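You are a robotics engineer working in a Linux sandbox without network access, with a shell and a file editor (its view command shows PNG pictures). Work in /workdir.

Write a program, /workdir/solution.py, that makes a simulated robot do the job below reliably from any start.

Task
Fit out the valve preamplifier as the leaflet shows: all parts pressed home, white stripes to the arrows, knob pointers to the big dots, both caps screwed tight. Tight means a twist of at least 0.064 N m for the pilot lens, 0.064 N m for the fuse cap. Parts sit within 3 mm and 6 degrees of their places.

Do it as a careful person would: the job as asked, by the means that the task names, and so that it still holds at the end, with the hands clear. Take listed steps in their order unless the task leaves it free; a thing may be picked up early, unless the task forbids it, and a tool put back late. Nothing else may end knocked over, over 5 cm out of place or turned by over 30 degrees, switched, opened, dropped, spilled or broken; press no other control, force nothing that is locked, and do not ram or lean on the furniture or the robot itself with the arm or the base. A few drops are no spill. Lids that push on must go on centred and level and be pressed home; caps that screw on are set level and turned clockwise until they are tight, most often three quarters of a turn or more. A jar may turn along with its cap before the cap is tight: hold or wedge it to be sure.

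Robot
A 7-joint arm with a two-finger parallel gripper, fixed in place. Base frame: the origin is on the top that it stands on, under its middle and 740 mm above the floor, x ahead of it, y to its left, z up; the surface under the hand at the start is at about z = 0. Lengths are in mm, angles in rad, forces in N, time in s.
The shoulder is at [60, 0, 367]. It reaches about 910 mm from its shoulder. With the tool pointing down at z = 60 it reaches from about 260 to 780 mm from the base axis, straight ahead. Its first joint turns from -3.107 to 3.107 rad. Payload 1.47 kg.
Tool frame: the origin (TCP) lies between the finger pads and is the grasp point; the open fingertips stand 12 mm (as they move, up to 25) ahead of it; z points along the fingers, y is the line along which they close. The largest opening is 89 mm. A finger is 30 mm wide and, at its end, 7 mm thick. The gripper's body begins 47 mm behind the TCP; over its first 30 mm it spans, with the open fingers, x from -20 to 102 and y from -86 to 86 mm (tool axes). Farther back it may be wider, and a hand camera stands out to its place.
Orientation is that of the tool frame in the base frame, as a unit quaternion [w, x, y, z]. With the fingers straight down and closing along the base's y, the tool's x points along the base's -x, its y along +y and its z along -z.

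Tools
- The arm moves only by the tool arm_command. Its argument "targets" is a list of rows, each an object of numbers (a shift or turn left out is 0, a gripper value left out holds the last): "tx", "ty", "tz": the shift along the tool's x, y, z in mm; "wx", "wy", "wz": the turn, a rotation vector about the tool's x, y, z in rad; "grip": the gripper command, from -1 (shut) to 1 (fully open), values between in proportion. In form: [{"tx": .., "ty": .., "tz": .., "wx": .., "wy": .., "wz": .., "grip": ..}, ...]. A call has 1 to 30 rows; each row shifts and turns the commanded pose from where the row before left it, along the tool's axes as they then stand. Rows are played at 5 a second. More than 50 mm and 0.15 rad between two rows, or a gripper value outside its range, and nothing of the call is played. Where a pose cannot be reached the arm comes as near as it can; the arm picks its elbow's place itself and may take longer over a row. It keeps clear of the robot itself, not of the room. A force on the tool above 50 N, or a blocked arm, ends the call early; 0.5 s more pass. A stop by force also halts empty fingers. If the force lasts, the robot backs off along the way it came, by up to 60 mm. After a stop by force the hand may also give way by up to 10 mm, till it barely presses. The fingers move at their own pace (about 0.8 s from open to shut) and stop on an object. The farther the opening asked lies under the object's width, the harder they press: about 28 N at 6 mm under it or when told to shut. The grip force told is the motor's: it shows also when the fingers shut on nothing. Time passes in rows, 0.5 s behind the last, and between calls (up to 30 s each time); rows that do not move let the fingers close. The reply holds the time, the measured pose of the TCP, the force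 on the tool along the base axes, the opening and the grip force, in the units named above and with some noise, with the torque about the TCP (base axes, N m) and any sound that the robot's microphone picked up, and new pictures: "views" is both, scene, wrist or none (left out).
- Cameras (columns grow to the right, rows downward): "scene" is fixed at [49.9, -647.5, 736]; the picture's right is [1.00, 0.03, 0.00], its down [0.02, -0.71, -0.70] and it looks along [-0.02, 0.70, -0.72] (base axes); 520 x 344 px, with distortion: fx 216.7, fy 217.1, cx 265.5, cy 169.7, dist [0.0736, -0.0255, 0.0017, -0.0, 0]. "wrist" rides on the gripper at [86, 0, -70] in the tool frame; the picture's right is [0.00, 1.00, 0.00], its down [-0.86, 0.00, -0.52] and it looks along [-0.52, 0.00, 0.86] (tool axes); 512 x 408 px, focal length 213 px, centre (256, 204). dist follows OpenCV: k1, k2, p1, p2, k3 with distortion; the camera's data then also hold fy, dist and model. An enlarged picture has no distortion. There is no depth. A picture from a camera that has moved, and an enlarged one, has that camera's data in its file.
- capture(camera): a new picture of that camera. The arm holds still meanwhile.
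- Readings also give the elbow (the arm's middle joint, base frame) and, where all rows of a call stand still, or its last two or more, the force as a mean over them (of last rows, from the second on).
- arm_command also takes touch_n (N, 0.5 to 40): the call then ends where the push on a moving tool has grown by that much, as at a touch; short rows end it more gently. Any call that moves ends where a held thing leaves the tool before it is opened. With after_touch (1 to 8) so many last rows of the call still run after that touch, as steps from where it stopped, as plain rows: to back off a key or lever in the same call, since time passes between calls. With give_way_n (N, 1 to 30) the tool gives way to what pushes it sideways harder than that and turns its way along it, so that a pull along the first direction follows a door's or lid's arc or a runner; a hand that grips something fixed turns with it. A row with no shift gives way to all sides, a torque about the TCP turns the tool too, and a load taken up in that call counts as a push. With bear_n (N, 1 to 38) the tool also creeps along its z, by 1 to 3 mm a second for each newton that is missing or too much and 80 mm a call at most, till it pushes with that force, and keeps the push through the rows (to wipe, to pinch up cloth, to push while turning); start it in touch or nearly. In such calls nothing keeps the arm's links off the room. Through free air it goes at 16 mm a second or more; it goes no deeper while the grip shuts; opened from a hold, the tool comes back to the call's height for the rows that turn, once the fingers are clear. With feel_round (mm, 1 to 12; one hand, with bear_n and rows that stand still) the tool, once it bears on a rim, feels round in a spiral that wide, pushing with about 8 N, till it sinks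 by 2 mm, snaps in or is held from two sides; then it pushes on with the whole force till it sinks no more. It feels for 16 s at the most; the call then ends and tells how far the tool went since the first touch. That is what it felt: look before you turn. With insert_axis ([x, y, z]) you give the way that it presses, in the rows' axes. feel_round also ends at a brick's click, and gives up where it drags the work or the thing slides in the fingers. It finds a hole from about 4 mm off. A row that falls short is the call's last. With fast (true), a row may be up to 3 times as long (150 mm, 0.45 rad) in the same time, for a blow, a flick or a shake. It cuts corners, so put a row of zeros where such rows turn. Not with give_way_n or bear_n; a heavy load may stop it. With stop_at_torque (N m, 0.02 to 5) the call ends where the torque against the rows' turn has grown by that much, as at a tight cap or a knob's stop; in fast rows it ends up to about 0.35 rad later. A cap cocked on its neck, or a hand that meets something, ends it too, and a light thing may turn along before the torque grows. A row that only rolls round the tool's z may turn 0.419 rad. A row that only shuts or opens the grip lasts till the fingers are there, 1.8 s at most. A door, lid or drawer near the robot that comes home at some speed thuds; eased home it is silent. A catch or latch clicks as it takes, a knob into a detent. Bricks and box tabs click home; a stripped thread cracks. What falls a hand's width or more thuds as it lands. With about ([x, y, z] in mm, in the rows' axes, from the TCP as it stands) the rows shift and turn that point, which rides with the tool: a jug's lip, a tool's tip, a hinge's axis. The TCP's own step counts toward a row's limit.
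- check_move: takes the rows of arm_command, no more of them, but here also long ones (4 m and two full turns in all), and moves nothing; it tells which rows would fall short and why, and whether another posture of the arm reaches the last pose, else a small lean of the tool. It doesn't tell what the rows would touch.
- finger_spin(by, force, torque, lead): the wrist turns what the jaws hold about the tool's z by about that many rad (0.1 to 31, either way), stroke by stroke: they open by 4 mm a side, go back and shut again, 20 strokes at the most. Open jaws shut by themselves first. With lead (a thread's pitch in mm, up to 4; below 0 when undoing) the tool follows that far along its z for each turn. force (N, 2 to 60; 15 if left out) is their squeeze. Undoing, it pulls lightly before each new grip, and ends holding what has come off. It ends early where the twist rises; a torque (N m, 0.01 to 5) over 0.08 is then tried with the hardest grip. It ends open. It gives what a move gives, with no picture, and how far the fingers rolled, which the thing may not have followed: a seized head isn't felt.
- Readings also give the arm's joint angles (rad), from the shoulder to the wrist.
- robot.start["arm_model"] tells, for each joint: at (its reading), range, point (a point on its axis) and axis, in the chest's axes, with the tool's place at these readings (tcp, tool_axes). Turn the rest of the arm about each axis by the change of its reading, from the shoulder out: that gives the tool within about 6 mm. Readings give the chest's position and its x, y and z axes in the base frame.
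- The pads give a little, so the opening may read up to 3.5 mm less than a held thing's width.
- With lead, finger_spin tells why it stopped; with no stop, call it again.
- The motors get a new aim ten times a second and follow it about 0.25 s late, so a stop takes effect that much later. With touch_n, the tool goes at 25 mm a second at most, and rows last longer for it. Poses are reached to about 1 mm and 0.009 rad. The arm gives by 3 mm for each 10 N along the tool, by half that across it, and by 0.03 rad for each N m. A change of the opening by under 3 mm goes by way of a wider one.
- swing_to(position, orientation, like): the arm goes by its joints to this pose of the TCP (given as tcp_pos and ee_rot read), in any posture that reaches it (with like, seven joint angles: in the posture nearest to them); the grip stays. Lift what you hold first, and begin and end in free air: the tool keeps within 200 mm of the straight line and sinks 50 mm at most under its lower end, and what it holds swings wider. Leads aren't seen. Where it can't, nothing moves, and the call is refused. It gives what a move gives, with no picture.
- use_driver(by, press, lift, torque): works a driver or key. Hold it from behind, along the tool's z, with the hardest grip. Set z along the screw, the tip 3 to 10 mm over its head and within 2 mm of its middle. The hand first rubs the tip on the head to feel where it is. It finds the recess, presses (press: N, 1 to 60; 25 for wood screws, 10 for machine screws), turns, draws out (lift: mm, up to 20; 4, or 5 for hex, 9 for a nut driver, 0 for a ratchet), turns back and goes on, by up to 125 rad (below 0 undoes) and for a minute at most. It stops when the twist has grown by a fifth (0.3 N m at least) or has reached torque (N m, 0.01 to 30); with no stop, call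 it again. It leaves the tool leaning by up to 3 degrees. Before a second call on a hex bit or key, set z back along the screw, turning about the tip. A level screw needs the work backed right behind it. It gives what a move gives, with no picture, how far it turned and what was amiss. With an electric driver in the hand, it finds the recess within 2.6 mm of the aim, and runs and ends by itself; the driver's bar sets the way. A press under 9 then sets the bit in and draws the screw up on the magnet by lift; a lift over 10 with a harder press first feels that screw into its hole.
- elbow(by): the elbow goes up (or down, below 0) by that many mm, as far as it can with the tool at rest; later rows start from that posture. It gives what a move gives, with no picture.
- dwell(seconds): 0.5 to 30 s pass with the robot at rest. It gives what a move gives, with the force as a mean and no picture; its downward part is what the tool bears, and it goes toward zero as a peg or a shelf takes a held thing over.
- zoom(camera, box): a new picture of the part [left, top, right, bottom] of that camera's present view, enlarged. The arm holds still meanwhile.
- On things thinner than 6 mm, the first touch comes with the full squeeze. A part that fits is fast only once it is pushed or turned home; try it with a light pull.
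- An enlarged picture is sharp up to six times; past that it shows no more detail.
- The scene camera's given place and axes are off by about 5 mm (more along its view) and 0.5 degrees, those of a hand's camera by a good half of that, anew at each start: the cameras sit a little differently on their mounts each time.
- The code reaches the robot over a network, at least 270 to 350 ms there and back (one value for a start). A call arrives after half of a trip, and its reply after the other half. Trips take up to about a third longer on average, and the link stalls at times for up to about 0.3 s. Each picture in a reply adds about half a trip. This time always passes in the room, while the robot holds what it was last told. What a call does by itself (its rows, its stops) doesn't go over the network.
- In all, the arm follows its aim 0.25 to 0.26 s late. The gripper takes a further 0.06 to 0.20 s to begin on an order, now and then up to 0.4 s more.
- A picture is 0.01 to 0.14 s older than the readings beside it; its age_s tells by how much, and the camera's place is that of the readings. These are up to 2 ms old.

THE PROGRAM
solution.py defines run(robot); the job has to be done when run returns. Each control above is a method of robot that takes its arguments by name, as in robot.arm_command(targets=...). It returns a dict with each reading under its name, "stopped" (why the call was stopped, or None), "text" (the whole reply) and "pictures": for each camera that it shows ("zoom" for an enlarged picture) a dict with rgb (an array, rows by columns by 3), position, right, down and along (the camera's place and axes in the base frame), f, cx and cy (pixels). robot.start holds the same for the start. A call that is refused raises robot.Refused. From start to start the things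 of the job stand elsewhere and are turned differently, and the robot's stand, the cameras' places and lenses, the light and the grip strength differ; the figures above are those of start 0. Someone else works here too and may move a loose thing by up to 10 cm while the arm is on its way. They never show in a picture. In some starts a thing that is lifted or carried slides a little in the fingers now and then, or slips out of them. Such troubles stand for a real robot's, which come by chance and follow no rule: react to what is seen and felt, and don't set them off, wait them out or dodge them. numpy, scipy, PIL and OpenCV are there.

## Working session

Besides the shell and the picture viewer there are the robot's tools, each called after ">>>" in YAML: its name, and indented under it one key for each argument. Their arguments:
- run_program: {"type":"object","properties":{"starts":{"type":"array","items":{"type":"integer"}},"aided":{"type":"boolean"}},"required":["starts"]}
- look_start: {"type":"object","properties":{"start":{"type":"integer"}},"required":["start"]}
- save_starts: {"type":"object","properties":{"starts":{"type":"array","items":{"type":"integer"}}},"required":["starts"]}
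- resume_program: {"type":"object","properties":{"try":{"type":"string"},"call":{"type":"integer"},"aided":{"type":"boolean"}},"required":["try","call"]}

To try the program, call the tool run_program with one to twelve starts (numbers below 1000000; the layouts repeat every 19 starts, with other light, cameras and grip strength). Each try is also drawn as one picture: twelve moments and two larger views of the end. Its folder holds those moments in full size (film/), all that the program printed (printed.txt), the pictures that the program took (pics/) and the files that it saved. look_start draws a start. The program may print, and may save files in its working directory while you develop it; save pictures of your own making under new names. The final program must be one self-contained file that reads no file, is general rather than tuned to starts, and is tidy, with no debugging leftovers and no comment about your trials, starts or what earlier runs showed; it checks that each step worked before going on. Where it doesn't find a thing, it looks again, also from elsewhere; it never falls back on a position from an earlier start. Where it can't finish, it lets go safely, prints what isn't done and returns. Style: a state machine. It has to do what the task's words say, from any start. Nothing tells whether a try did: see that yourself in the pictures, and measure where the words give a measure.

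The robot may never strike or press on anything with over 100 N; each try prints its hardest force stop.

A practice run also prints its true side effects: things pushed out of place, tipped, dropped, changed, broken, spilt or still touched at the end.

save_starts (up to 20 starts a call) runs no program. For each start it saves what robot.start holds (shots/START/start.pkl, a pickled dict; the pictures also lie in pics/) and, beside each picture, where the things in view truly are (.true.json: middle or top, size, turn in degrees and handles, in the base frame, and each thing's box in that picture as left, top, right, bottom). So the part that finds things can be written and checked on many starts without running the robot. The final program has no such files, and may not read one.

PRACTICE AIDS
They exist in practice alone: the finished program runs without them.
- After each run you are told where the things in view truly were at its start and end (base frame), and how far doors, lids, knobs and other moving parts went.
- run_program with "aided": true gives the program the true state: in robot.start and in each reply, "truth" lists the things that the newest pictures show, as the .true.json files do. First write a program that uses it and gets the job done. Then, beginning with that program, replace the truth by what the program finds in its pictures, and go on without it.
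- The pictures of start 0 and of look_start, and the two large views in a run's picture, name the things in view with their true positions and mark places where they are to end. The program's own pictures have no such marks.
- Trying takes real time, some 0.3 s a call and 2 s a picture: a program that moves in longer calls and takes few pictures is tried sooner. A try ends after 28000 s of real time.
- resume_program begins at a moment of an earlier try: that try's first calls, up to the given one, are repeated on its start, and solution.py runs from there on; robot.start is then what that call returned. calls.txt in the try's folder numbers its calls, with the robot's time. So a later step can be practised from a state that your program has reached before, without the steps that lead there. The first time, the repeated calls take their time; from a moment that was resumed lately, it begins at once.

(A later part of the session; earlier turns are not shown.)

```bash
cd /workdir; ls; ls src; wc -l src/*
```

```text
pics
runs
shots
solution.py
src
start0
tmp
00_head.py
10_arm.py
15_solids.py
20_vision.py
25_fixtures.py
30_parts.py
35_finding.py
45_workplace.py
50_grips.py
55_pushes.py
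60_pilot.py
65_eye.py
70_job.py
   131 src/00_head.py
   199 src/10_arm.py
   135 src/15_solids.py
   201 src/20_vision.py
   217 src/25_fixtures.py
   150 src/30_parts.py
   191 src/35_finding.py
   168 src/45_workplace.py
   252 src/50_grips.py
    78 src/55_pushes.py
   182 src/60_pilot.py
   191 src/65_eye.py
   425 src/70_job.py
  2520 total
```

```bash
cd /workdir; cat src/00_head.py src/10_arm.py src/60_pilot.py
```

```text
"""Fits out the valve preamplifier in the order of its leaflet.

Lengths are in mm, angles in rad, forces in N; places are in the base frame
unless a name says otherwise.
"""
import re
from collections import Counter
from contextlib import suppress
from copy import copy
from dataclasses import dataclass, replace
from enum import Enum, auto
from functools import cached_property, lru_cache
from itertools import islice, product

import cv2
import numpy as np
from scipy import ndimage
from scipy.spatial.transform import Rotation

cv2.setNumThreads(1)

# ------------------------------------------------------------------ geometry

X, Y, Z = np.eye(3)
DEG = np.pi / 180
SIDES = np.arange(36) * 10 * DEG


def vec(*values):
    return np.array(values, float)


def norm(v):
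    return np.linalg.norm(v, axis=-1)


def unit(v):
    return v / np.maximum(norm(v), 1e-9)[..., None]


def dot(a, b):
    return np.sum(a * b, -1)


def square_to(way, v):
    """What is left of v without its part along this unit vector."""
    return v - way * dot(v, way)[..., None]


def wrap(angle):
    return (angle + np.pi) % (2 * np.pi) - np.pi


def turn(rotvec):
    return Rotation.from_rotvec(np.reshape(rotvec, (-1, 3))).as_matrix().reshape(np.shape(rotvec) + (3,))


def rotvec_of(matrix):
    return Rotation.from_matrix(matrix).as_rotvec()


def heading_of(v):
    return np.arctan2(v[..., 1], v[..., 0])


def level(heading):
    """The level unit vector with this heading."""
    return np.stack([np.cos(heading), np.sin(heading), 0 * heading], -1)


def angle_between(a, b):
    return np.arccos(np.clip(dot(unit(a), unit(b)), -1, 1))


def axes_from(z, x):
    """Axes whose z is given and whose x is as near as can be to the one given."""
    z = unit(z)
    x = square_to(z, x)
    x = unit(x if norm(x) > 1e-6 else np.cross(z, Y if abs(z[1]) < 0.9 else X))
    return np.column_stack([x, np.cross(z, x), z])


class Pose:
    """A place p and axes R."""

    def __init__(self, p=(0, 0, 0), R=None):
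        self.p = np.array(p, float)
        self.R = np.eye(3) if R is None else np.array(R, float)

    def __matmul__(self, other):
        return Pose(self.p + self.R @ other.p, self.R @ other.R)

    def inverse(self):
        return Pose(-self.R.T @ self.p, self.R.T)

    def out(self, points):
        return np.asarray(points) @ self.R.T + self.p

    def into(self, points):
        return (np.asarray(points) - self.p) @ self.R

    def shifted(self, by):
        return Pose(self.p + by, self.R)

    def nudged(self, step):
        """Shifted by step[:3] and turned in place by the rotation vector step[3:]."""
        return Pose(self.p + step[:3], turn(step[3:]) @ self.R)

    def blend(self, other, share):
        return self.nudged(share * np.r_[other.p - self.p, rotvec_of(other.R @ self.R.T)])

    def gap(self, other):
        return norm(other.p - self.p), norm(rotvec_of(other.R @ self.R.T))


def upright(p, heading=0.0):
    return Pose(p, turn(Z * heading))


def alike(a, b):
    return norm(a.p - b.p) < 40 and np.sum(a.R * b.R) > 2.95


def unlike(choices, poses_of):
    """These choices without those whose poses are nearly those of an earlier one."""
    kept = []
    for choice in choices:
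        poses = poses_of(choice)
        if not any(all(map(alike, poses, earlier)) for earlier in kept):
            kept.append(poses)
            yield choice


# ----------------------------------------------------------------------- arm

SHOULDER = vec(60, 0, 367)
UPPER_ARM, FOREARM, WRIST_OFFSET, FLANGE = 297.7, 351.2, 76.0, 247.0
NEAREST_UPRIGHT, NEAREST_FLIPPED = 224.0, 152.0
SHUT, FULL_OPENING = 1.0, 88.8
LENS_PLACE = vec(86, 0, -70)
LENS_AXES = np.array([[0, 1, 0], [-0.8564, 0, -0.5164], [-0.5164, 0, 0.8564]]).T
STRAIGHT_DOWN = np.diag([-1.0, 1, -1])


def bearing(p):
    return heading_of(p - SHOULDER)


def stretch(p):
    return norm((p - SHOULDER)[..., :2])


def wrist_axes(side, roll, lean):
    """Tool axes from a bearing, and a roll and a lean counted from it. At roll 0 the camera looks outward."""
    return turn(np.multiply.outer(side, Z)) @ turn(lean) @ turn(np.multiply.outer(roll, Z)) @ STRAIGHT_DOWN


def wrist_parts(p, R):
    """The roll and the lean of these tool axes at this place."""
    axes = turn(np.multiply.outer(-bearing(p), Z)) @ R
    lean = unit(np.cross(-Z, axes[..., 2])) * angle_between(-Z, axes[..., 2])[..., None]
    return heading_of(-(turn(-lean) @ axes)[..., 0]) % (2 * np.pi), lean


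def links(p, R):
    """Roughly how the arm stands for these poses of the tool: where its wrist is, the way of its forearm,
    the way from the wrist to the tool's axis, and how far the wrist bends away from its dead point."""
    tool = R[..., 2]
    flange = p - FLANGE * tool - SHOULDER
    offset = outward = unit(square_to(tool, level(heading_of(flange))))
    for _ in range(3):
        wrist = flange - WRIST_OFFSET * offset
        span = norm(wrist) + 1e-6
        drop = np.arccos(np.clip((span ** 2 + FOREARM ** 2 - UPPER_ARM ** 2) / (2 * span * FOREARM), -1, 1))
        pitch = np.arcsin(wrist[..., 2] / span) - drop - 12.7 * DEG
        forearm = np.cos(pitch)[..., None] * level(heading_of(wrist)) + np.sin(pitch)[..., None] * Z
        bend = dot(forearm, outward)
        offset = unit(square_to(tool, forearm) + outward * np.maximum(0.5 - bend, 0)[..., None])
    return SHOULDER + wrist, forearm, offset, bend


def joint_room(p, R):
    """The room left to stretch the arm and to fold it, from its base, and to roll, lean and bend its wrist; 1 is ample."""
    tool, back = R[..., 2], -R[..., 0]
    wrist, _, offset, bend = links(p, R)
    roll, lean = wrist_parts(p, R)
    roll = roll + wrap(np.arctan2(dot(np.cross(back, offset), tool), dot(back, offset)) - roll)
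    span, folded = norm(wrist - SHOULDER), 135 + 500 * np.clip(0.1 - bend, 0, 0.32)
    return np.stack([(UPPER_ARM + FOREARM - 3 - span) / 50, (span - folded) / 50, (stretch(p - FLANGE * tool) - 170) / 50,
                     (np.pi - np.abs(roll - np.pi) - 0.35) / 0.6, (1.25 - norm(lean)) / 0.9, np.maximum(bend + 0.6, 0.3)])


def strain(p, R):
    """How awkward these poses are for the arm: from 0, to infinite where it cannot take them."""
    room = joint_room(p, R)
    return np.where(room.min(0) > 0, np.sum((1 - np.minimum(room, 1)) ** 2, 0), np.inf)


def needs_flip(p, R):
    """Whether the tool is upright and so near the robot that the wrist has to stand on its far side."""
    return (stretch(p) < NEAREST_UPRIGHT) & (R[..., 2, 2] < -0.99)


def strain_with_flip(p, R):
    flips = (stretch(p) > NEAREST_FLIPPED - 3) & (np.abs(wrist_parts(p, R)[0] - 5) < 0.35)
    return np.where(needs_flip(p, R), np.where(flips, 0.8, np.inf), strain(p, R))


def arc(start, goal):
    """Poses along a swing round the base on which the wrist keeps off its end stop."""
    def spread(pose):
        roll, lean = wrist_parts(pose.p, pose.R)
        return np.r_[stretch(pose.p), bearing(pose.p), pose.p[2], roll, lean]

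    first, last = spread(start), spread(goal)
    change = np.abs(last - first)
    way = np.hypot(norm(change[[0, 2]]), change[1] * max(first[0], last[0]))
    count = int(max(way / 46, (abs(last[1] + last[3] - first[1] - first[3]) + norm(change[4:])) / 0.14)) + 1
    return [Pose(SHOULDER * vec(1, 1, 0) + radius * level(side) + z * Z, wrist_axes(side, roll, lean))
            for radius, side, z, roll, *lean in np.linspace(first, last, count + 1)[1:]]


class Arm:
    """Moves the tool. Every move is counted from the measured pose, so that errors do not add up."""

    def __init__(self, robot):
        self.robot = robot
        self.reply, self.model = robot.start, robot.start["arm_model"]
        self.news = ""

    @property
    def pose(self):
        w, x, y, z = self.reply["ee_rot"]
        return Pose(self.reply["tcp_pos"], Rotation.from_quat([x, y, z, w]).as_matrix())

    @property
    def force(self):
        return np.array(self.reply["ft_force"], float)

    @property
    def width(self):
        return float(self.reply["width"])

    @property
    def joints(self):
        return np.array(self.reply["joint angles"], float)

    def pose_at(self, joints):
        """Where the tool is with these joint angles."""
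        model, pose = self.model, Pose(SHOULDER * Z)
        for angle, point, axis in zip(joints - model["at"], np.array(model["point"]), np.array(model["axis"])):
            pose = pose @ Pose(point, turn(axis * angle)) @ Pose(-point)
        return pose @ Pose(model["tcp"], np.transpose(model["tool_axes"]))

    def call(self, control, **arguments):
        """Works one of the robot's controls; tells whether nothing hindered it."""
        self.reply = getattr(self.robot, control)(**arguments)
        self.news += self.reply["text"]
        return not self.hindrance

    @property
    def hindrance(self):
        return self.reply["stopped"] or next((words for words in ("out of reach", "leant on something") if words in self.reply["text"]), None)

    def rows(self, poses, step=48.0, roll=0.148):
        """The rows that lead in straight legs through these poses."""
        rows, at = [], self.pose
        for goal in poses:
            shift, angle = at.gap(goal)
            count = max(int(np.ceil(max(shift / step, angle / roll))), 1)
            for here in [at.blend(goal, (k + 1) / count) for k in range(count)]:
                move = at.inverse() @ here
                rows.append(dict(zip(("tx", "ty", "tz", "wx", "wy", "wz"), map(float, np.r_[move.p, rotvec_of(move.R)]))))
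                at = here
        return rows

    def follow(self, poses, step=48.0, opening=None, **options):
        """Goes through these poses; tells whether nothing stopped it."""
        rows = self.rows(poses, step)
        if opening is not None:
            rows[0].update(self.grip_row(opening))
        return all(self.call("arm_command", targets=rows[first:first + 30], **options) for first in range(0, len(rows), 30))

    def shift(self, by, step=48.0, **options):
        return self.follow([self.pose.shifted(by)], step, **options)

    def swing(self, joints):
        """Goes through free air to these joint angles, if the robot finds a way."""
        pose = self.pose_at(joints)
        x, y, z, w = Rotation.from_matrix(pose.R).as_quat()
        with suppress(self.robot.Refused):
            self.call("swing_to", position=pose.p.tolist(), orientation=[w, x, y, z], like=joints.tolist())

    def course_to(self, joints):
        """The poses of the tool on the joints' direct way to these angles."""
        return [self.pose_at(via) for via in np.linspace(self.joints, joints, 25)[1:]]

    def close_in(self, goal, way, stations, step=8.0, **options):
        """Nears a pose from along this way, halting at these distances to put its course right."""
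        return all(self.follow([goal.shifted(way * distance)], step, **options) for distance in stations)

    def trim(self, goal, **options):
        """Takes out what the joints' friction has left of a miss across the upright."""
        for _ in range(5):
            print("", (self.pose.p - goal.p)[:2].round(1), end="")  # DEBUG
            if norm((self.pose.p - goal.p)[:2]) > 0.4 and not self.follow([self.pose.blend(goal, 0.7)], **options):
                return False
        return True

    def ease_off(self):
        """Takes back the push that the arm's springiness holds."""
        for _ in range(5):
            if norm(self.force) > 3:
                self.shift(self.force * 0.25)

    @staticmethod
    def grip_row(opening):
        return {"grip": float(np.clip(2 * opening / FULL_OPENING - 1, -1, 1))}

    def grip(self, opening):
        self.call("arm_command", targets=[self.grip_row(opening)])

    def can_follow(self, opening, *legs):
        """Asks the robot whether, with this opening, it can go through these lists of poses one after the other."""
        some = [leg[k] for leg in legs for k in np.unique(np.linspace(len(leg) - 1, 0, 28 // len(legs)).round().astype(int))]
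        rows = [{**row, **self.grip_row(opening)} for row in self.rows(some, 4000.0, 3.2)]
        try:
            return "every row is in reach" in self.robot.check_move(targets=rows)["text"]
        except self.robot.Refused:
            return len(legs) > 1 and self.can_follow(opening, *legs[:-1])


# ---------------------------------------------------------- moving and looking

class Trouble(Exception):
    """A move that did not go as planned."""


LEANS = np.array([0 * Z] + [0.35 * level(side) for side in np.arange(6) * np.pi / 3] + [0.7 * level(side * DEG) for side in (-130, -90, -50)])
VIEW_ROLLS = np.arange(45, 320, 27) * DEG
PLAIN, FLIPPED = vec(0, -0.335, 0, 2.169, 0, 1.307, 0), vec(0.885, 0.13, -0.96, 1.94, -3.03, -1.13, 1.07)


class Pilot:
    """Takes the hand about without touching anything, and takes the pictures."""

    def __init__(self, arm, place):
        self.arm, self.place, self.lens = arm, place, Lens()
        self.load = np.zeros((0, 3))

    @property
    def opening(self):
        """The opening for looking about: wide, unless the hand holds something."""
        return None if len(self.load) else FULL_OPENING

    def relief(self):
        return Relief(self.place.solids(), SHOULDER, 1100, 4.0, (12, 28))

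    def route(self, start, goal, points, relief):
        """The lowest way up, across and down that is free; None if there is none."""
        fallback, least = None, min(joint_room(start.p, start.R).min() - 0.05, -0.1)
        for height in min(start.p[2], goal.p[2]) + vec(0, 40, 80, 130, 190, 260, 340):
            ends = [raised(end, height) for end in (start, goal)]
            poses = [ends[0]] + arc(*ends)
            p, R = np.array([pose.p for pose in poses]), np.array([pose.R for pose in poses])
            between = [a.blend(b, 0.5) for a, b in zip(poses, poses[1:])]
            room = relief.clearance(points, np.r_[p, [pose.p for pose in between]], np.r_[R, [pose.R for pose in between]]).min()
            if room and joint_room(p, R).min() > least:
                if room == relief.margins[-1]:
                    return poses + [goal]
                fallback = fallback or poses + [goal]
        return fallback

    def hover(self, pose, points, relief):
        """The lowest pose straight above this one at which these points of the tool are well clear."""
        rises = np.arange(0, 260, 10.0)
        room = relief.clearance(points, pose.p + np.outer(rises, Z), np.tile(pose.R, (len(rises), 1, 1)))
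        return pose.shifted(Z * rises[np.argmax(room > 0)])

    @property
    def is_flipped(self):
        return needs_flip(self.arm.pose.p, self.arm.pose.R) and abs(self.arm.joints[4]) > 1.9

    def straighten(self, anyway=False):
        """Brings the arm back to its plain posture, high above the bench, if it is flipped or has begun to wind itself up."""
        arm = self.arm
        if self.is_flipped:
            self.go_through([arm.pose.shifted(Z * 80), self.flipping_pose(arm.pose)])
            self.go_through(arm.course_to(posture(PLAIN, bearing(arm.pose.p), 4.9)))
        if anyway or abs(arm.joints[2]) > 0.9 or abs(arm.joints[4]) > 1.9:
            print(" straighten", arm.reply["joint angles"], end="")  # DEBUG
            joints = posture(PLAIN, np.clip(bearing(arm.pose.p), -1.5, 1.5), np.clip(wrist_parts(arm.pose.p, arm.pose.R)[0], 2, 4.3))
            rest = arm.pose_at(joints)
            arm.follow(self.route(arm.pose, rest, self.points(), self.relief()) or [arm.pose.shifted(Z * (rest.p[2] - arm.pose.p[2]))])
            if arm.pose.p[2] > 300:
                arm.swing(joints)
            print(" ->", arm.reply["joint angles"])  # DEBUG

    def flipping_pose(self, near):
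        """Where the wrist is flipped on the way to a pose near the robot, and back on the way from it."""
        return self.arm.pose_at(posture(FLIPPED, bearing(near.p)))

    def points(self, opening=None):
        """Points all over the hand and what it holds, as it is and once it has this opening."""
        return np.r_[hand_points(*{round(self.arm.width), round(opening or self.arm.width)}), self.load]

    def go_through(self, poses, opening=None):
        arm = self.arm
        if not arm.follow([pose for pose, last in zip(poses, [arm.pose] + poses) if max(pose.gap(last)) > 1e-3] or poses, opening=opening):
            raise Trouble(f"the arm was stopped on its way: {arm.hindrance}")

    def travel(self, goal, opening=None):
        for anyway in (False, True):
            if anyway or self.is_flipped:
                self.straighten(anyway)
            if anyway and opening:
                self.arm.grip(opening)
            poses = self.route(self.arm.pose, goal, self.points(opening), self.relief())
            if poses:
                return self.go_through(poses, opening)
        raise Trouble("there is no free way for the hand")

    def go_above(self, pose, opening=None):
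        """Goes to where the hand hovers over this pose, with the wrist flipped if it has to be."""
        goal = self.hover(pose, self.points(opening), self.relief())
        if not needs_flip(goal.p, goal.R):
            return self.travel(goal, opening)
        if not self.is_flipped:
            self.straighten(anyway=True)
            self.travel(self.flipping_pose(goal), opening)
            self.go_through(self.arm.course_to(posture(FLIPPED, bearing(goal.p))))
            print(" flipped", self.arm.reply["joint angles"])  # DEBUG
        return self.go_through([goal.shifted(Z * 80), goal], opening)

    def rise(self):
        """Takes the hand straight up till it is well clear."""
        self.arm.follow([self.hover(self.arm.pose, self.points(), self.relief())], 20.0)

    def picture(self, box):
        reply = self.arm.robot.zoom(camera="wrist", box=[int(side) for side in box])
        return Picture(reply["pictures"]["zoom"], self.lens, self.arm.width)

    def picture_of(self, point, radius):
        """An enlarged picture of a ball round this point."""
        local = (self.arm.pose @ Pose(LENS_PLACE, LENS_AXES)).into(point)
        half = np.clip(213 * radius * norm(local) / local[2] ** 2, 34, 204) * vec(512 / 408, 1)
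        middle = np.clip(vec(256, 204) + 213 * local[:2] / local[2], half, vec(512, 408) - half)
        return self.picture(np.r_[middle - half, middle + half].round())

    def vantage(self, point, distance, slants, worth, screens):
        """The best free pose from which the camera sees this point; worth rates the ways from the point to the camera."""
        start = self.arm.pose
        ways = np.array([np.sin(slant) * level(side) + np.cos(slant) * Z for slant in slants for side in np.arange(24) * np.pi / 12])
        gains = worth(ways) - 5.0 * np.array([hidden(point[None], point + distance * way, screens)[0] for way in ways])
        rolls, leans = map(np.array, zip(*product(VIEW_ROLLS, LEANS)))
        R = np.tile(wrist_axes(bearing(point), rolls, leans), (len(ways), 1, 1))
        sights, gains = np.repeat(-distance * ways, len(rolls), 0), np.repeat(gains, len(rolls))
        p, local = point - sights - R @ LENS_PLACE, np.einsum("ni,nij->nj", sights, R @ LENS_AXES)
        across, down = (local[:, :2] / np.maximum(local[:, 2:], 1)).T
        effort = norm(p - start.p) / 1500 + np.abs(wrist_parts(p, R)[0] - wrist_parts(start.p, start.R)[0]) / 8
        costs = 0.3 * strain(p, R) + effort + 0.3 * (across ** 2 + (down + 0.25) ** 2) - gains
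        costs[(np.abs(across) > 0.8) | (down < -0.6) | (down > -0.1)] = np.inf
        best = np.argsort(costs)[:min(np.isfinite(costs).sum(), 500)]
        relief, points = self.relief(), self.points(self.opening)
        free = [Pose(p[k], R[k]) for k in best[relief.clearance(points, p[best], R[best]) == relief.margins[-1]][:40]]
        routes = filter(None, (self.route(start, pose, points, relief) for pose in unlike(free, lambda pose: [pose])))
        return next((poses[-1] for poses in islice(routes, 3) if self.arm.can_follow(self.opening or self.arm.width, poses)), None)

    def view(self, point, radius, distance, slants, worth, screens=()):
        """Goes to a good vantage and takes a picture there; None if there is none."""
        for farther in (1.0, 1.3, 1.0, 1.7):
            self.straighten(anyway=farther == 1.3)
            pose = self.vantage(point, distance * farther, slants, worth, screens)
            if pose:
                self.travel(pose, self.opening)
                return self.picture_of(point, radius)
        return None

    def sweep(self, rounds):
        """Pictures of the whole bench, from high up."""
        pictures = []
        for radius, roll, lean, sides in rounds:
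            self.straighten()
            for side in sides:
                if self.arm.follow(arc(self.arm.pose, sweep_pose(radius, roll, lean, side))):
                    pictures += [self.picture(box) for box in ((0, 0, 256, 230), (256, 0, 512, 230))]
        return pictures


def raised(pose, height):
    """The pose lifted towards this height, as far as the arm can follow."""
    p = pose.p + np.outer(np.linspace(0, max(height - pose.p[2], 0), 10), Z)
    room = joint_room(p, np.tile(pose.R, (len(p), 1, 1))).min(0)
    return Pose(p[np.cumprod(room > min(room[0], 0) - 0.04).sum() - 1], pose.R)


def sweep_pose(radius, roll, lean, side):
    """A pose high above the bench; its angles are in degrees."""
    return Pose(SHOULDER * vec(1, 1, 0) + radius * level(side * DEG) + 340 * Z, wrist_axes(side * DEG, roll * DEG, -Y * lean * DEG))


def posture(joints, side, roll=np.pi):
    """These joint angles, with the arm turned to this bearing and the hand rolled."""
    return joints + vec(side, 0, 0, 0, 0, 0, np.pi - roll)


def apart_from(pictures, point, side):
    """Rates ways to the camera by how much they differ from those of these pictures, and lie to this side."""
    def worth(ways):
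        apart = [angle_between(ways, picture.camera.p - point) for picture in pictures]
        return np.min(apart + [np.full(len(ways), 1.3)], 0) + 3 * ways @ side
    return worth
```

```bash
cd /workdir; cat src/70_job.py
```

```text
# ----------------------------------------------------------------------- job

class State(Enum):
    SURVEY = auto()
    CHOOSE = auto()
    SEARCH = auto()
    LOOK = auto()
    PLAN = auto()
    MAKE_ROOM = auto()
    SHIFT_CHASSIS = auto()
    PICK = auto()
    CARRY = auto()
    PUT = auto()
    TIGHTEN = auto()
    PRESS = auto()
    CHECK = auto()
    RECOVER = auto()
    REPLAN = auto()
    FINISH = auto()
    END = auto()


MOST_LOOKS, MOST_SEARCHES, MOST_SETBACKS, MOST_CHASSIS_SHIFTS, MOST_REFITS = 28, 3, 6, 6, 2
HIGHEST_COST, COST_OF_FAILURE = 9.0, 1.5
SEATING_FORCE, TIGHT_TORQUE, LEAST_SCREWING, THREAD_PITCH = 11.0, 0.1, 8.5, 1.5
MOST_TWIST, MOST_HEIGHT = 4.5 * DEG, 2.2


class Job:
    """The state machine. Each state has a method of its name, which gives the next state."""

    def __init__(self, robot):
        self.arm, self.place = Arm(robot), Workplace()
        self.pilot = Pilot(self.arm, self.place)
        self.eye = Eye(self.pilot)
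        self.seat = self.part = self.plan = self.held = None
        self.early, self.stuck, self.failed = [], [], []
        self.tries, self.setbacks, self.pressed = Counter(), 0, False

    def run(self):
        state = State.SURVEY
        while state is not State.END:
            try:
                state = getattr(self, "on_" + state.name.lower())()
            except (Trouble, self.arm.robot.Refused) as trouble:
                print(f"{state.name.lower()}: {trouble}")
                self.setbacks += 1
                self.failed += [self.plan] * (state in (State.PICK, State.CARRY, State.PUT))
                state = State.END if state is State.FINISH else State.RECOVER if self.setbacks <= MOST_SETBACKS else State.FINISH

    def may_try(self, what, most):
        """Counts a try at something; tells whether it is one of the first so many."""
        self.tries[what] += 1
        return self.tries[what] <= most

    # Finding the next part and a way to move it

    def on_survey(self):
        if not self.eye.survey():
            return State.FINISH
        self.early = hemmed_in_later(self.place)
        print("early", [part.kind for part in self.early])  # DEBUG
        return State.CHOOSE

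    def on_choose(self):
        """Takes up an open seat of the first step that is not done, and a part for it."""
        place = self.place
        open_ = place.open_seats()
        if not open_:
            return State.FINISH
        step = next(step for step in STEPS if open_[0] in step)
        self.seat = min((seat for seat in step if seat in open_), key=lambda seat: self.tries[seat] // 4)
        self.setbacks, self.stuck = 0, []
        if place.lack_of_room(place.chassis.pose) > 2 and self.may_try((step[0], "shift"), 1):
            return State.SHIFT_CHASSIS
        loose = place.loose()
        self.part = next(iter([part for part in loose if part in self.early] + [part for part in loose if part.kind == self.seat.kind]), None)
        print("==", self.seat.name, "t", round(self.arm.reply["t"]))  # DEBUG
        return State.LOOK if self.part else State.SEARCH

    def on_search(self):
        """Looks over the whole bench again for the part that the seat needs."""
        kind = self.seat.kind
        if not self.may_try(kind, MOST_SEARCHES):
            return State.FINISH
        self.eye.seek_everywhere(kind, SWEEPS[self.tries[kind] % 2])
        return State.CHOOSE

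    def on_look(self):
        if not self.may_try(self.seat, MOST_LOOKS):
            return State.FINISH
        guess, self.part = self.part, self.eye.study(self.part)
        self.place.forget(guess)
        if self.part:
            self.place.note(self.part)
        if self.part and self.part.kind == guess.kind:
            return State.PLAN
        if guess.sure or (guess.merit > 0.14 and not guess.fallen):
            self.eye.seek(guess.kind, guess.middle, 130)
        return State.CHOOSE

    def on_plan(self):
        """Finds a way to bring the part to its seat, or else to a place from which it can be taken better."""
        planner, part = Planner(self.place, self.part), self.part
        wanted = part.kind == self.seat.kind and part.marked
        choices = [(lambda: seat_targets(self.place, self.seat) * wanted, 0), (planner.standing_targets, 1.3), (planner.lying_targets, 4.2)]
        for again in (False, True):
            self.pilot.straighten(anyway=again)
            self.plan, bound = None, HIGHEST_COST
            for targets, least in choices[:2 if part.stands else 3]:
                if bound > least + 0.7 * part.moves:
                    better = sorted((plan for plan in planner.plans(targets()) if self.rating(plan) < bound), key=self.rating)
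                    self.plan = next(filter(self.is_possible, better), self.plan)
                    bound = self.rating(self.plan) if self.plan else bound
            if self.plan:
                g = part.pose.inverse() @ self.plan.take  # DEBUG
                print(" plan %.1f" % self.plan.cost, "seat" if self.plan.target.seat else self.plan.target.pose.p.round(), "slant %.0f" % (angle_between(g.R[:, 2], -Z) / DEG), "gap", self.plan.gap, "w", self.plan.width)  # DEBUG
                return State.PICK
        print(" no plan; take cost %.1f" % planner.take_cost)  # DEBUG
        LOG.append(("noplan", world_of(self.place), part))  # DEBUG
        return State.MAKE_ROOM

    def rating(self, plan):
        """A plan's cost, and more for each one like it that has failed."""
        return plan.cost + COST_OF_FAILURE * sum(alike(plan.take, other.take) or alike(plan.put, other.put) for other in self.failed)

    def hovers(self, plan):
        """The poses above where the part is taken and where it is put, at which the hand's swings end."""
        relief, hand = self.pilot.relief(), hand_points(round(plan.opening))
        load = (plan.put.inverse() @ plan.goal).out(self.part.shape.skin())
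        return (self.pilot.hover(plan.take.shifted(40 * way_out(plan.take.R)), hand, relief),
                self.pilot.hover(plan.put.shifted(Z * (plan.target.depth + 25)), np.r_[hand, load], relief))

    def is_possible(self, plan):
        first, second = self.hovers(plan)
        second, last = (self.pilot.flipping_pose(second),) * 2 if needs_flip(second.p, second.R) else (second, plan.put)
        relief, hand = self.pilot.relief(), hand_points(round(plan.opening))
        legs = [self.pilot.route(*ends, hand, relief) for ends in ((self.arm.pose, first), (first, second))]
        return all(legs) and self.arm.can_follow(plan.opening, legs[0] + [plan.take], legs[1] + [last])

    # Making room

    def on_make_room(self):
        """Frees a part that cannot be taken: by moving a neighbour first, or else by pushing the part."""
        place, part = self.place, self.part
        self.stuck.append(part)
        enough = min(Planner(place, part).take_cost, HIGHEST_COST - 2) - 1
        for other in sorted((other for other in place.loose() if other not in self.stuck), key=lambda other: norm(other.middle - part.middle))[:4]:
            if Planner(place, part, place.solids([part, other])).take_cost < enough:
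                print(" neighbour", other.kind)  # DEBUG
                self.part = other
                return State.LOOK
        for part in [part for part in self.stuck if part in place.loose()]:
            outcome = self.shove(part_pushes(place, part), 12)
            if outcome:
                place.forget(part)
                self.part = replace(part, pose=outcome, fallen=True)
                place.note(self.part)
                return State.LOOK
        return State.CHOOSE

    def on_shift_chassis(self):
        """Pushes the chassis a little, as a seat is too near the robot."""
        place, chassis = self.place, self.place.chassis
        outcome = self.shove(chassis_pushes(place), 40)
        if outcome is None:
            return State.CHOOSE
        chassis.pose = outcome
        if not self.eye.find_again(chassis):
            raise Trouble("the chassis is not to be seen")
        print(" lack %.1f" % place.lack_of_room(chassis.pose), place.chassis_home.gap(chassis.pose))  # DEBUG
        return State.SHIFT_CHASSIS if place.lack_of_room(chassis.pose) > 2 and self.may_try("shift", MOST_CHASSIS_SHIFTS) else State.CHOOSE

    def shove(self, pushes, force):
        """Does the first of these pushes that the arm can do; gives its outcome, or None if there is none."""
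        arm, pilot, hand = self.arm, self.pilot, hand_points(SHUT)
        pilot.straighten(anyway=True)
        for push in pushes[:12]:
            back, relief = -push.start.R[:, 2], pilot.relief()
            route = pilot.route(arm.pose, pilot.hover(push.start.shifted(40 * back), hand, relief), hand, relief)
            if route and arm.can_follow(SHUT, route + [push.start], [push.start.shifted(push.shift)]):
                print(" push %.1f" % push.cost, push.start.p.round(), push.shift.round(), back.round(2))  # DEBUG
                pilot.travel(route[-1], SHUT)
                if not arm.close_in(push.start, back, (40,), 20.0) or not arm.close_in(push.start, back, (15, 0), touch_n=6):
                    raise Trouble(f"the fingers met something on their way to a push: {arm.hindrance}")
                end = push.start.shifted(push.shift)
                for _ in range(4):
                    if arm.pose.gap(end)[0] < 3 or not arm.follow([end], 4.0, touch_n=force):
                        break
                    print(" pushed", (arm.pose.p - push.start.p).round(1), arm.force, arm.hindrance)  # DEBUG
                print(" pushed", (arm.pose.p - push.start.p).round(1), arm.force, arm.hindrance)  # DEBUG
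                arm.ease_off()
                arm.close_in(arm.pose.shifted(-5 * unit(push.shift)), back, (0, 40), 10.0)
                pilot.rise()
                return push.outcome
        print(" no push among", len(pushes))  # DEBUG
        return None

    # Moving a part

    def on_pick(self):
        arm, plan = self.arm, self.plan
        self.pilot.travel(self.hovers(plan)[0], plan.opening)
        part = self.eye.still_there(self.part)
        if part is None and self.may_try(("doubt", *np.round(self.part.middle / 25)), 1):
            return State.LOOK
        part = part or self.part
        take, way = part.pose @ self.part.pose.inverse() @ plan.take, way_out(plan.take.R)
        if arm.close_in(take, way, (40,), 20.0):
            arm.close_in(take, way, (20, 4, 1, 0), touch_n=6)
        if norm(arm.pose.p - take.p) > 3:
            raise Trouble(f"the fingers did not get to the {part.kind}: {arm.hindrance}")
        if part.sink:
            arm.follow([take.shifted(-Z * 2)], 1.0, touch_n=2)
            arm.ease_off()
        print(" take miss", (arm.pose.p - take.p).round(1), end="")  # DEBUG
        arm.grip(0)
        print(" width", arm.width, "force", arm.force, arm.reply["grip_force"])  # DEBUG
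        if not self.holds():
            arm.grip(plan.opening)
            raise Trouble(f"the fingers did not close on the {part.kind}")
        self.place.forget(self.part)
        self.hold(replace(part, pose=between_pads(arm.pose.inverse() @ part.pose)))
        self.eye.hand_picture(self.held)  # DEBUG
        if not arm.shift(way * 30, 10.0):
            raise Trouble(f"the {part.kind} did not come up: {arm.hindrance}")
        return State.CARRY

    def hold(self, part):
        """Notes what is in the hand, in the tool's frame."""
        self.held, self.place.in_hand = part, part and part.kind
        self.pilot.load = part.pose.out(part.shape.skin()) if part else np.zeros((0, 3))

    def holds(self):
        return -4.5 < self.arm.width - self.plan.width < 5

    def let_go(self):
        """Opens the fingers a little and draws them off the part."""
        arm = self.arm
        arm.ease_off()
        arm.grip(self.plan.width + 2 * RELEASE_GAP)
        self.hold(None)
        arm.shift(way_out(arm.pose.R) * 30, 10.0)
        self.pilot.rise()

    @property
    def carried(self):
        """The part in the hand, in the base frame."""
        return replace(self.held, pose=self.arm.pose @ self.held.pose)

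    @property
    def put_pose(self):
        return self.plan.goal @ self.held.pose.inverse()

    def height_left(self):
        return self.arm.pose.p[2] - self.put_pose.p[2]

    def on_carry(self):
        """Brings the part just above its target, and measures there where that is and how the part sits in the hand."""
        arm, plan, target, fixture = self.arm, self.plan, self.plan.target, self.plan.target.fixture
        if target.screwed and abs(arm.joints[2]) > 0.4:
            self.pilot.straighten(anyway=True)
        self.pilot.go_above(self.put_pose.shifted(Z * (target.depth + 25)))
        if fixture and not self.eye.stayed(fixture, self.carried.solid):
            before, aimed_at = fixture.pose, plan.goal
            if not self.eye.find_again(fixture):
                raise Trouble(f"the place for the {self.held.kind} is not to be seen")
            plan.goal = fixture.pose @ before.inverse() @ aimed_at
            if norm(plan.goal.p - aimed_at.p) > 10:
                raise Trouble(f"the place for the {self.held.kind} has moved")
            self.pilot.go_above(self.put_pose.shifted(Z * (target.depth + 25)))
        if not arm.close_in(self.put_pose, Z, (target.depth + 20,), touch_n=5) or not self.holds():
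            raise Trouble(f"the {self.held.kind} did not arrive above its place")
        before = self.put_pose
        self.hold(self.eye.in_hand(self.held))
        shift, twist = before.gap(self.put_pose)
        if shift > 6 or twist > 7 * DEG:
            raise Trouble(f"the {self.held.kind} has shifted in the fingers")
        return State.PUT

    def on_put(self):
        arm, target, put = self.arm, self.plan.target, self.put_pose
        snaps, arm.news = target.snaps, ""

        def arrived():
            return "heard: snap" in arm.news if snaps else self.height_left() < 2.5

        free = arm.close_in(put, Z, (target.depth + 9, target.depth + 4), touch_n=5)
        print(" trim", end="")  # DEBUG
        free = free and arm.trim(put.shifted(Z * (target.depth + 3)), touch_n=5)
        if free and arm.close_in(put, Z, np.arange(17, target.depth - 6, 20)[::-1], 4.0, touch_n=5):
            arm.follow([put.shifted(-Z * (6 if snaps else 0 if target.short else 3))], 1.5, touch_n=SEATING_FORCE if snaps else 3)
        print(" put", (arm.pose.p - put.p).round(1), arm.force, "snap" in arm.news, end="")  # DEBUG
        if target.depth and not arrived() and self.holds():
            if self.height_left() < 4:
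                arm.follow([put.shifted(-Z * 9)], 1.5, touch_n=SEATING_FORCE)
            else:
                arm.ease_off()
                arm.call("arm_command", targets=[{}] * 3, bear_n=SEATING_FORCE, feel_round=4, insert_axis=(-Z @ arm.pose.R).tolist())
            print(" felt", (arm.pose.p - put.p).round(1), arm.force, "snap" in arm.news, str(arm.reply["stopped"])[:90], end="")  # DEBUG
        print()  # DEBUG
        if not self.holds() or not (arrived() or self.height_left() < 5):
            self.held.marked &= not self.held.shape.has_pins
            raise Trouble(f"the {self.held.kind} did not go in")
        if target.screwed:
            return State.TIGHTEN
        if not target.seat:
            self.place.note(replace(self.held, pose=self.plan.rest, moves=self.held.moves + 1))
            self.let_go()
            return State.CHOOSE
        home = snaps and arrived()
        self.leave_in_seat()
        return State.CHECK if home else State.PRESS

    def leave_in_seat(self):
        self.place.fitted.append(self.seat)
        self.failed, self.pressed = [], False
        self.let_go()

    def on_tighten(self):
        """Screws a cap down. One that binds early or never gets tight is taken off again."""
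        arm, middle, rolled = self.arm, self.put_pose.p, 0.0
        arm.ease_off()
        for _ in range(6):
            if rolled and norm((arm.pose.p - middle)[:2]) > 1.5:
                arm.follow([Pose([*middle[:2], arm.pose.p[2]], axes_from(-Z, arm.pose.R[:, 0]))], 4.0, touch_n=8)
            arm.call("finger_spin", by=4.4, lead=THREAD_PITCH, torque=TIGHT_TORQUE, force=20)
            rolled += abs(float(re.search(r"fingers rolled: (\S+)", arm.reply["text"])[1]))
            print(" spin", (arm.pose.p - self.put_pose.p).round(1), rolled, arm.reply["stopped"], arm.reply["joint angles"])  # DEBUG
            if "rose" in arm.reply["text"]:
                break
        least = LEAST_SCREWING if self.may_try((self.seat, "screw"), 1) else LEAST_SCREWING / 2
        if "rose to the torque" in arm.reply["text"] and rolled > least:
            self.leave_in_seat()
            return State.CHECK
        arm.call("finger_spin", by=-min(rolled + 4, 30), lead=-THREAD_PITCH, force=30)
        arm.grip(0)
        raise Trouble(f"the {self.held.kind} did not screw down as it should")

    # Making sure

    def on_press(self):
        """Presses a part home from above with the fingers shut, and feels how high it stands."""
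        arm, part = self.arm, self.place.fitted_part(self.seat)
        press, self.pressed = press_pose(self.place, part), True
        if press is None:
            return State.CHECK
        self.pilot.go_above(press.shifted(Z * 30), SHUT)
        if arm.close_in(press, Z, (20, 14), touch_n=5):
            arm.follow([press.shifted(-Z * 8)], 1.5, touch_n=SEATING_FORCE + 4 if self.seat.snaps else 5)
        height = arm.pose.p[2] - press.p[2]
        print(" pressed", (arm.pose.p - press.p).round(1), arm.force)  # DEBUG
        arm.follow([press.shifted(Z * 50)], 20.0)
        arm.grip(50)
        if abs(height) < MOST_HEIGHT + 1:
            return State.CHECK
        return self.reopen_seat(replace(part, pose=part.pose.shifted(Z * max(height, 0))))

    def on_check(self):
        """Looks whether the part sits home and, if it has a mark, faces the right way."""
        due, seen = self.place.fitted_part(self.seat), self.eye.inspect(self.seat)
        if not self.pressed and not self.seat.screwed and (seen is None or seen.pose.p[2] > due.pose.p[2] + MOST_HEIGHT):
            return State.PRESS
        if seen and seen.marked and due.pose.gap(seen.pose)[1] > MOST_TWIST and self.may_try((self.seat, "refit"), MOST_REFITS):
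            return self.reopen_seat(due)
        return State.CHOOSE

    def reopen_seat(self, part):
        """Counts what is in the seat as a loose part again."""
        print(f"the {self.seat.name} does not sit right")
        self.place.fitted.remove(self.seat)
        self.part = replace(part, sure=True, merit=1.0, fallen=True)
        self.place.note(self.part)
        return State.LOOK

    # When something has gone wrong

    def on_recover(self):
        """Backs off, and goes on from how things then stand."""
        arm, place = self.arm, self.place
        lost, lost_at = place.in_hand if self.held and not self.holds() else None, arm.pose.p
        print(" recover", arm.pose.p.round(), arm.force, arm.width, arm.reply["stopped"], arm.reply["joint angles"], self.held and off_truth(self.carried))  # DEBUG
        if lost:
            self.hold(None)
        arm.shift((Z if self.held else way_out(arm.pose.R)) * 40, 10.0)
        if not place.chassis:
            return State.SURVEY
        self.pilot.rise()
        self.pilot.straighten(anyway=True)
        if lost:
            self.eye.seek(lost, lost_at, 200)
        return State.REPLAN if self.held else State.CHOOSE

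    def on_replan(self):
        """Finds a new way for the part in the hand: to its seat once more, after that to some free place."""
        planner, tool, width = Planner(self.place, self.carried), self.arm.pose, self.plan.width
        again = self.plan.target.seat is not None and self.held.marked and self.setbacks < 3
        choices = [lambda: seat_targets(self.place, self.seat) * again, planner.standing_targets, planner.lying_targets]
        plans = next(filter(None, (planner.plans_as_held(tool, width, targets()) for targets in choices)), None)
        if not plans:
            return State.FINISH
        self.plan = min(plans, key=lambda plan: plan.cost + COST_OF_FAILURE * sum(alike(plan.put, other.put) for other in self.failed))
        print(" replan %.1f" % self.plan.cost, "seat" if self.plan.target.seat else self.plan.goal.p.round())  # DEBUG
        return State.CARRY

    def on_finish(self):
        """Lets go, takes the hand clear, and says what is not done."""
        undone = [seat.name for seat in self.place.open_seats()]
        print("Not done: " + ", ".join(undone) if undone else "All parts are fitted.")
        if self.held:
            self.arm.shift(-Z * self.arm.pose.p[2], 10.0, touch_n=4)
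            self.let_go()
        self.arm.shift(Z * max(260 - self.arm.pose.p[2], 0))
        return State.END


def between_pads(pose):
    """A pose in the tool's frame as the closing pads leave it: centred between them, its axis along them."""
    return Pose(pose.p * vec(1, 0, 1), axes_from(pose.R[:, 2] * vec(1, 0, 1), pose.R[:, 0]))


def run(robot):
    Job(robot).run()
```

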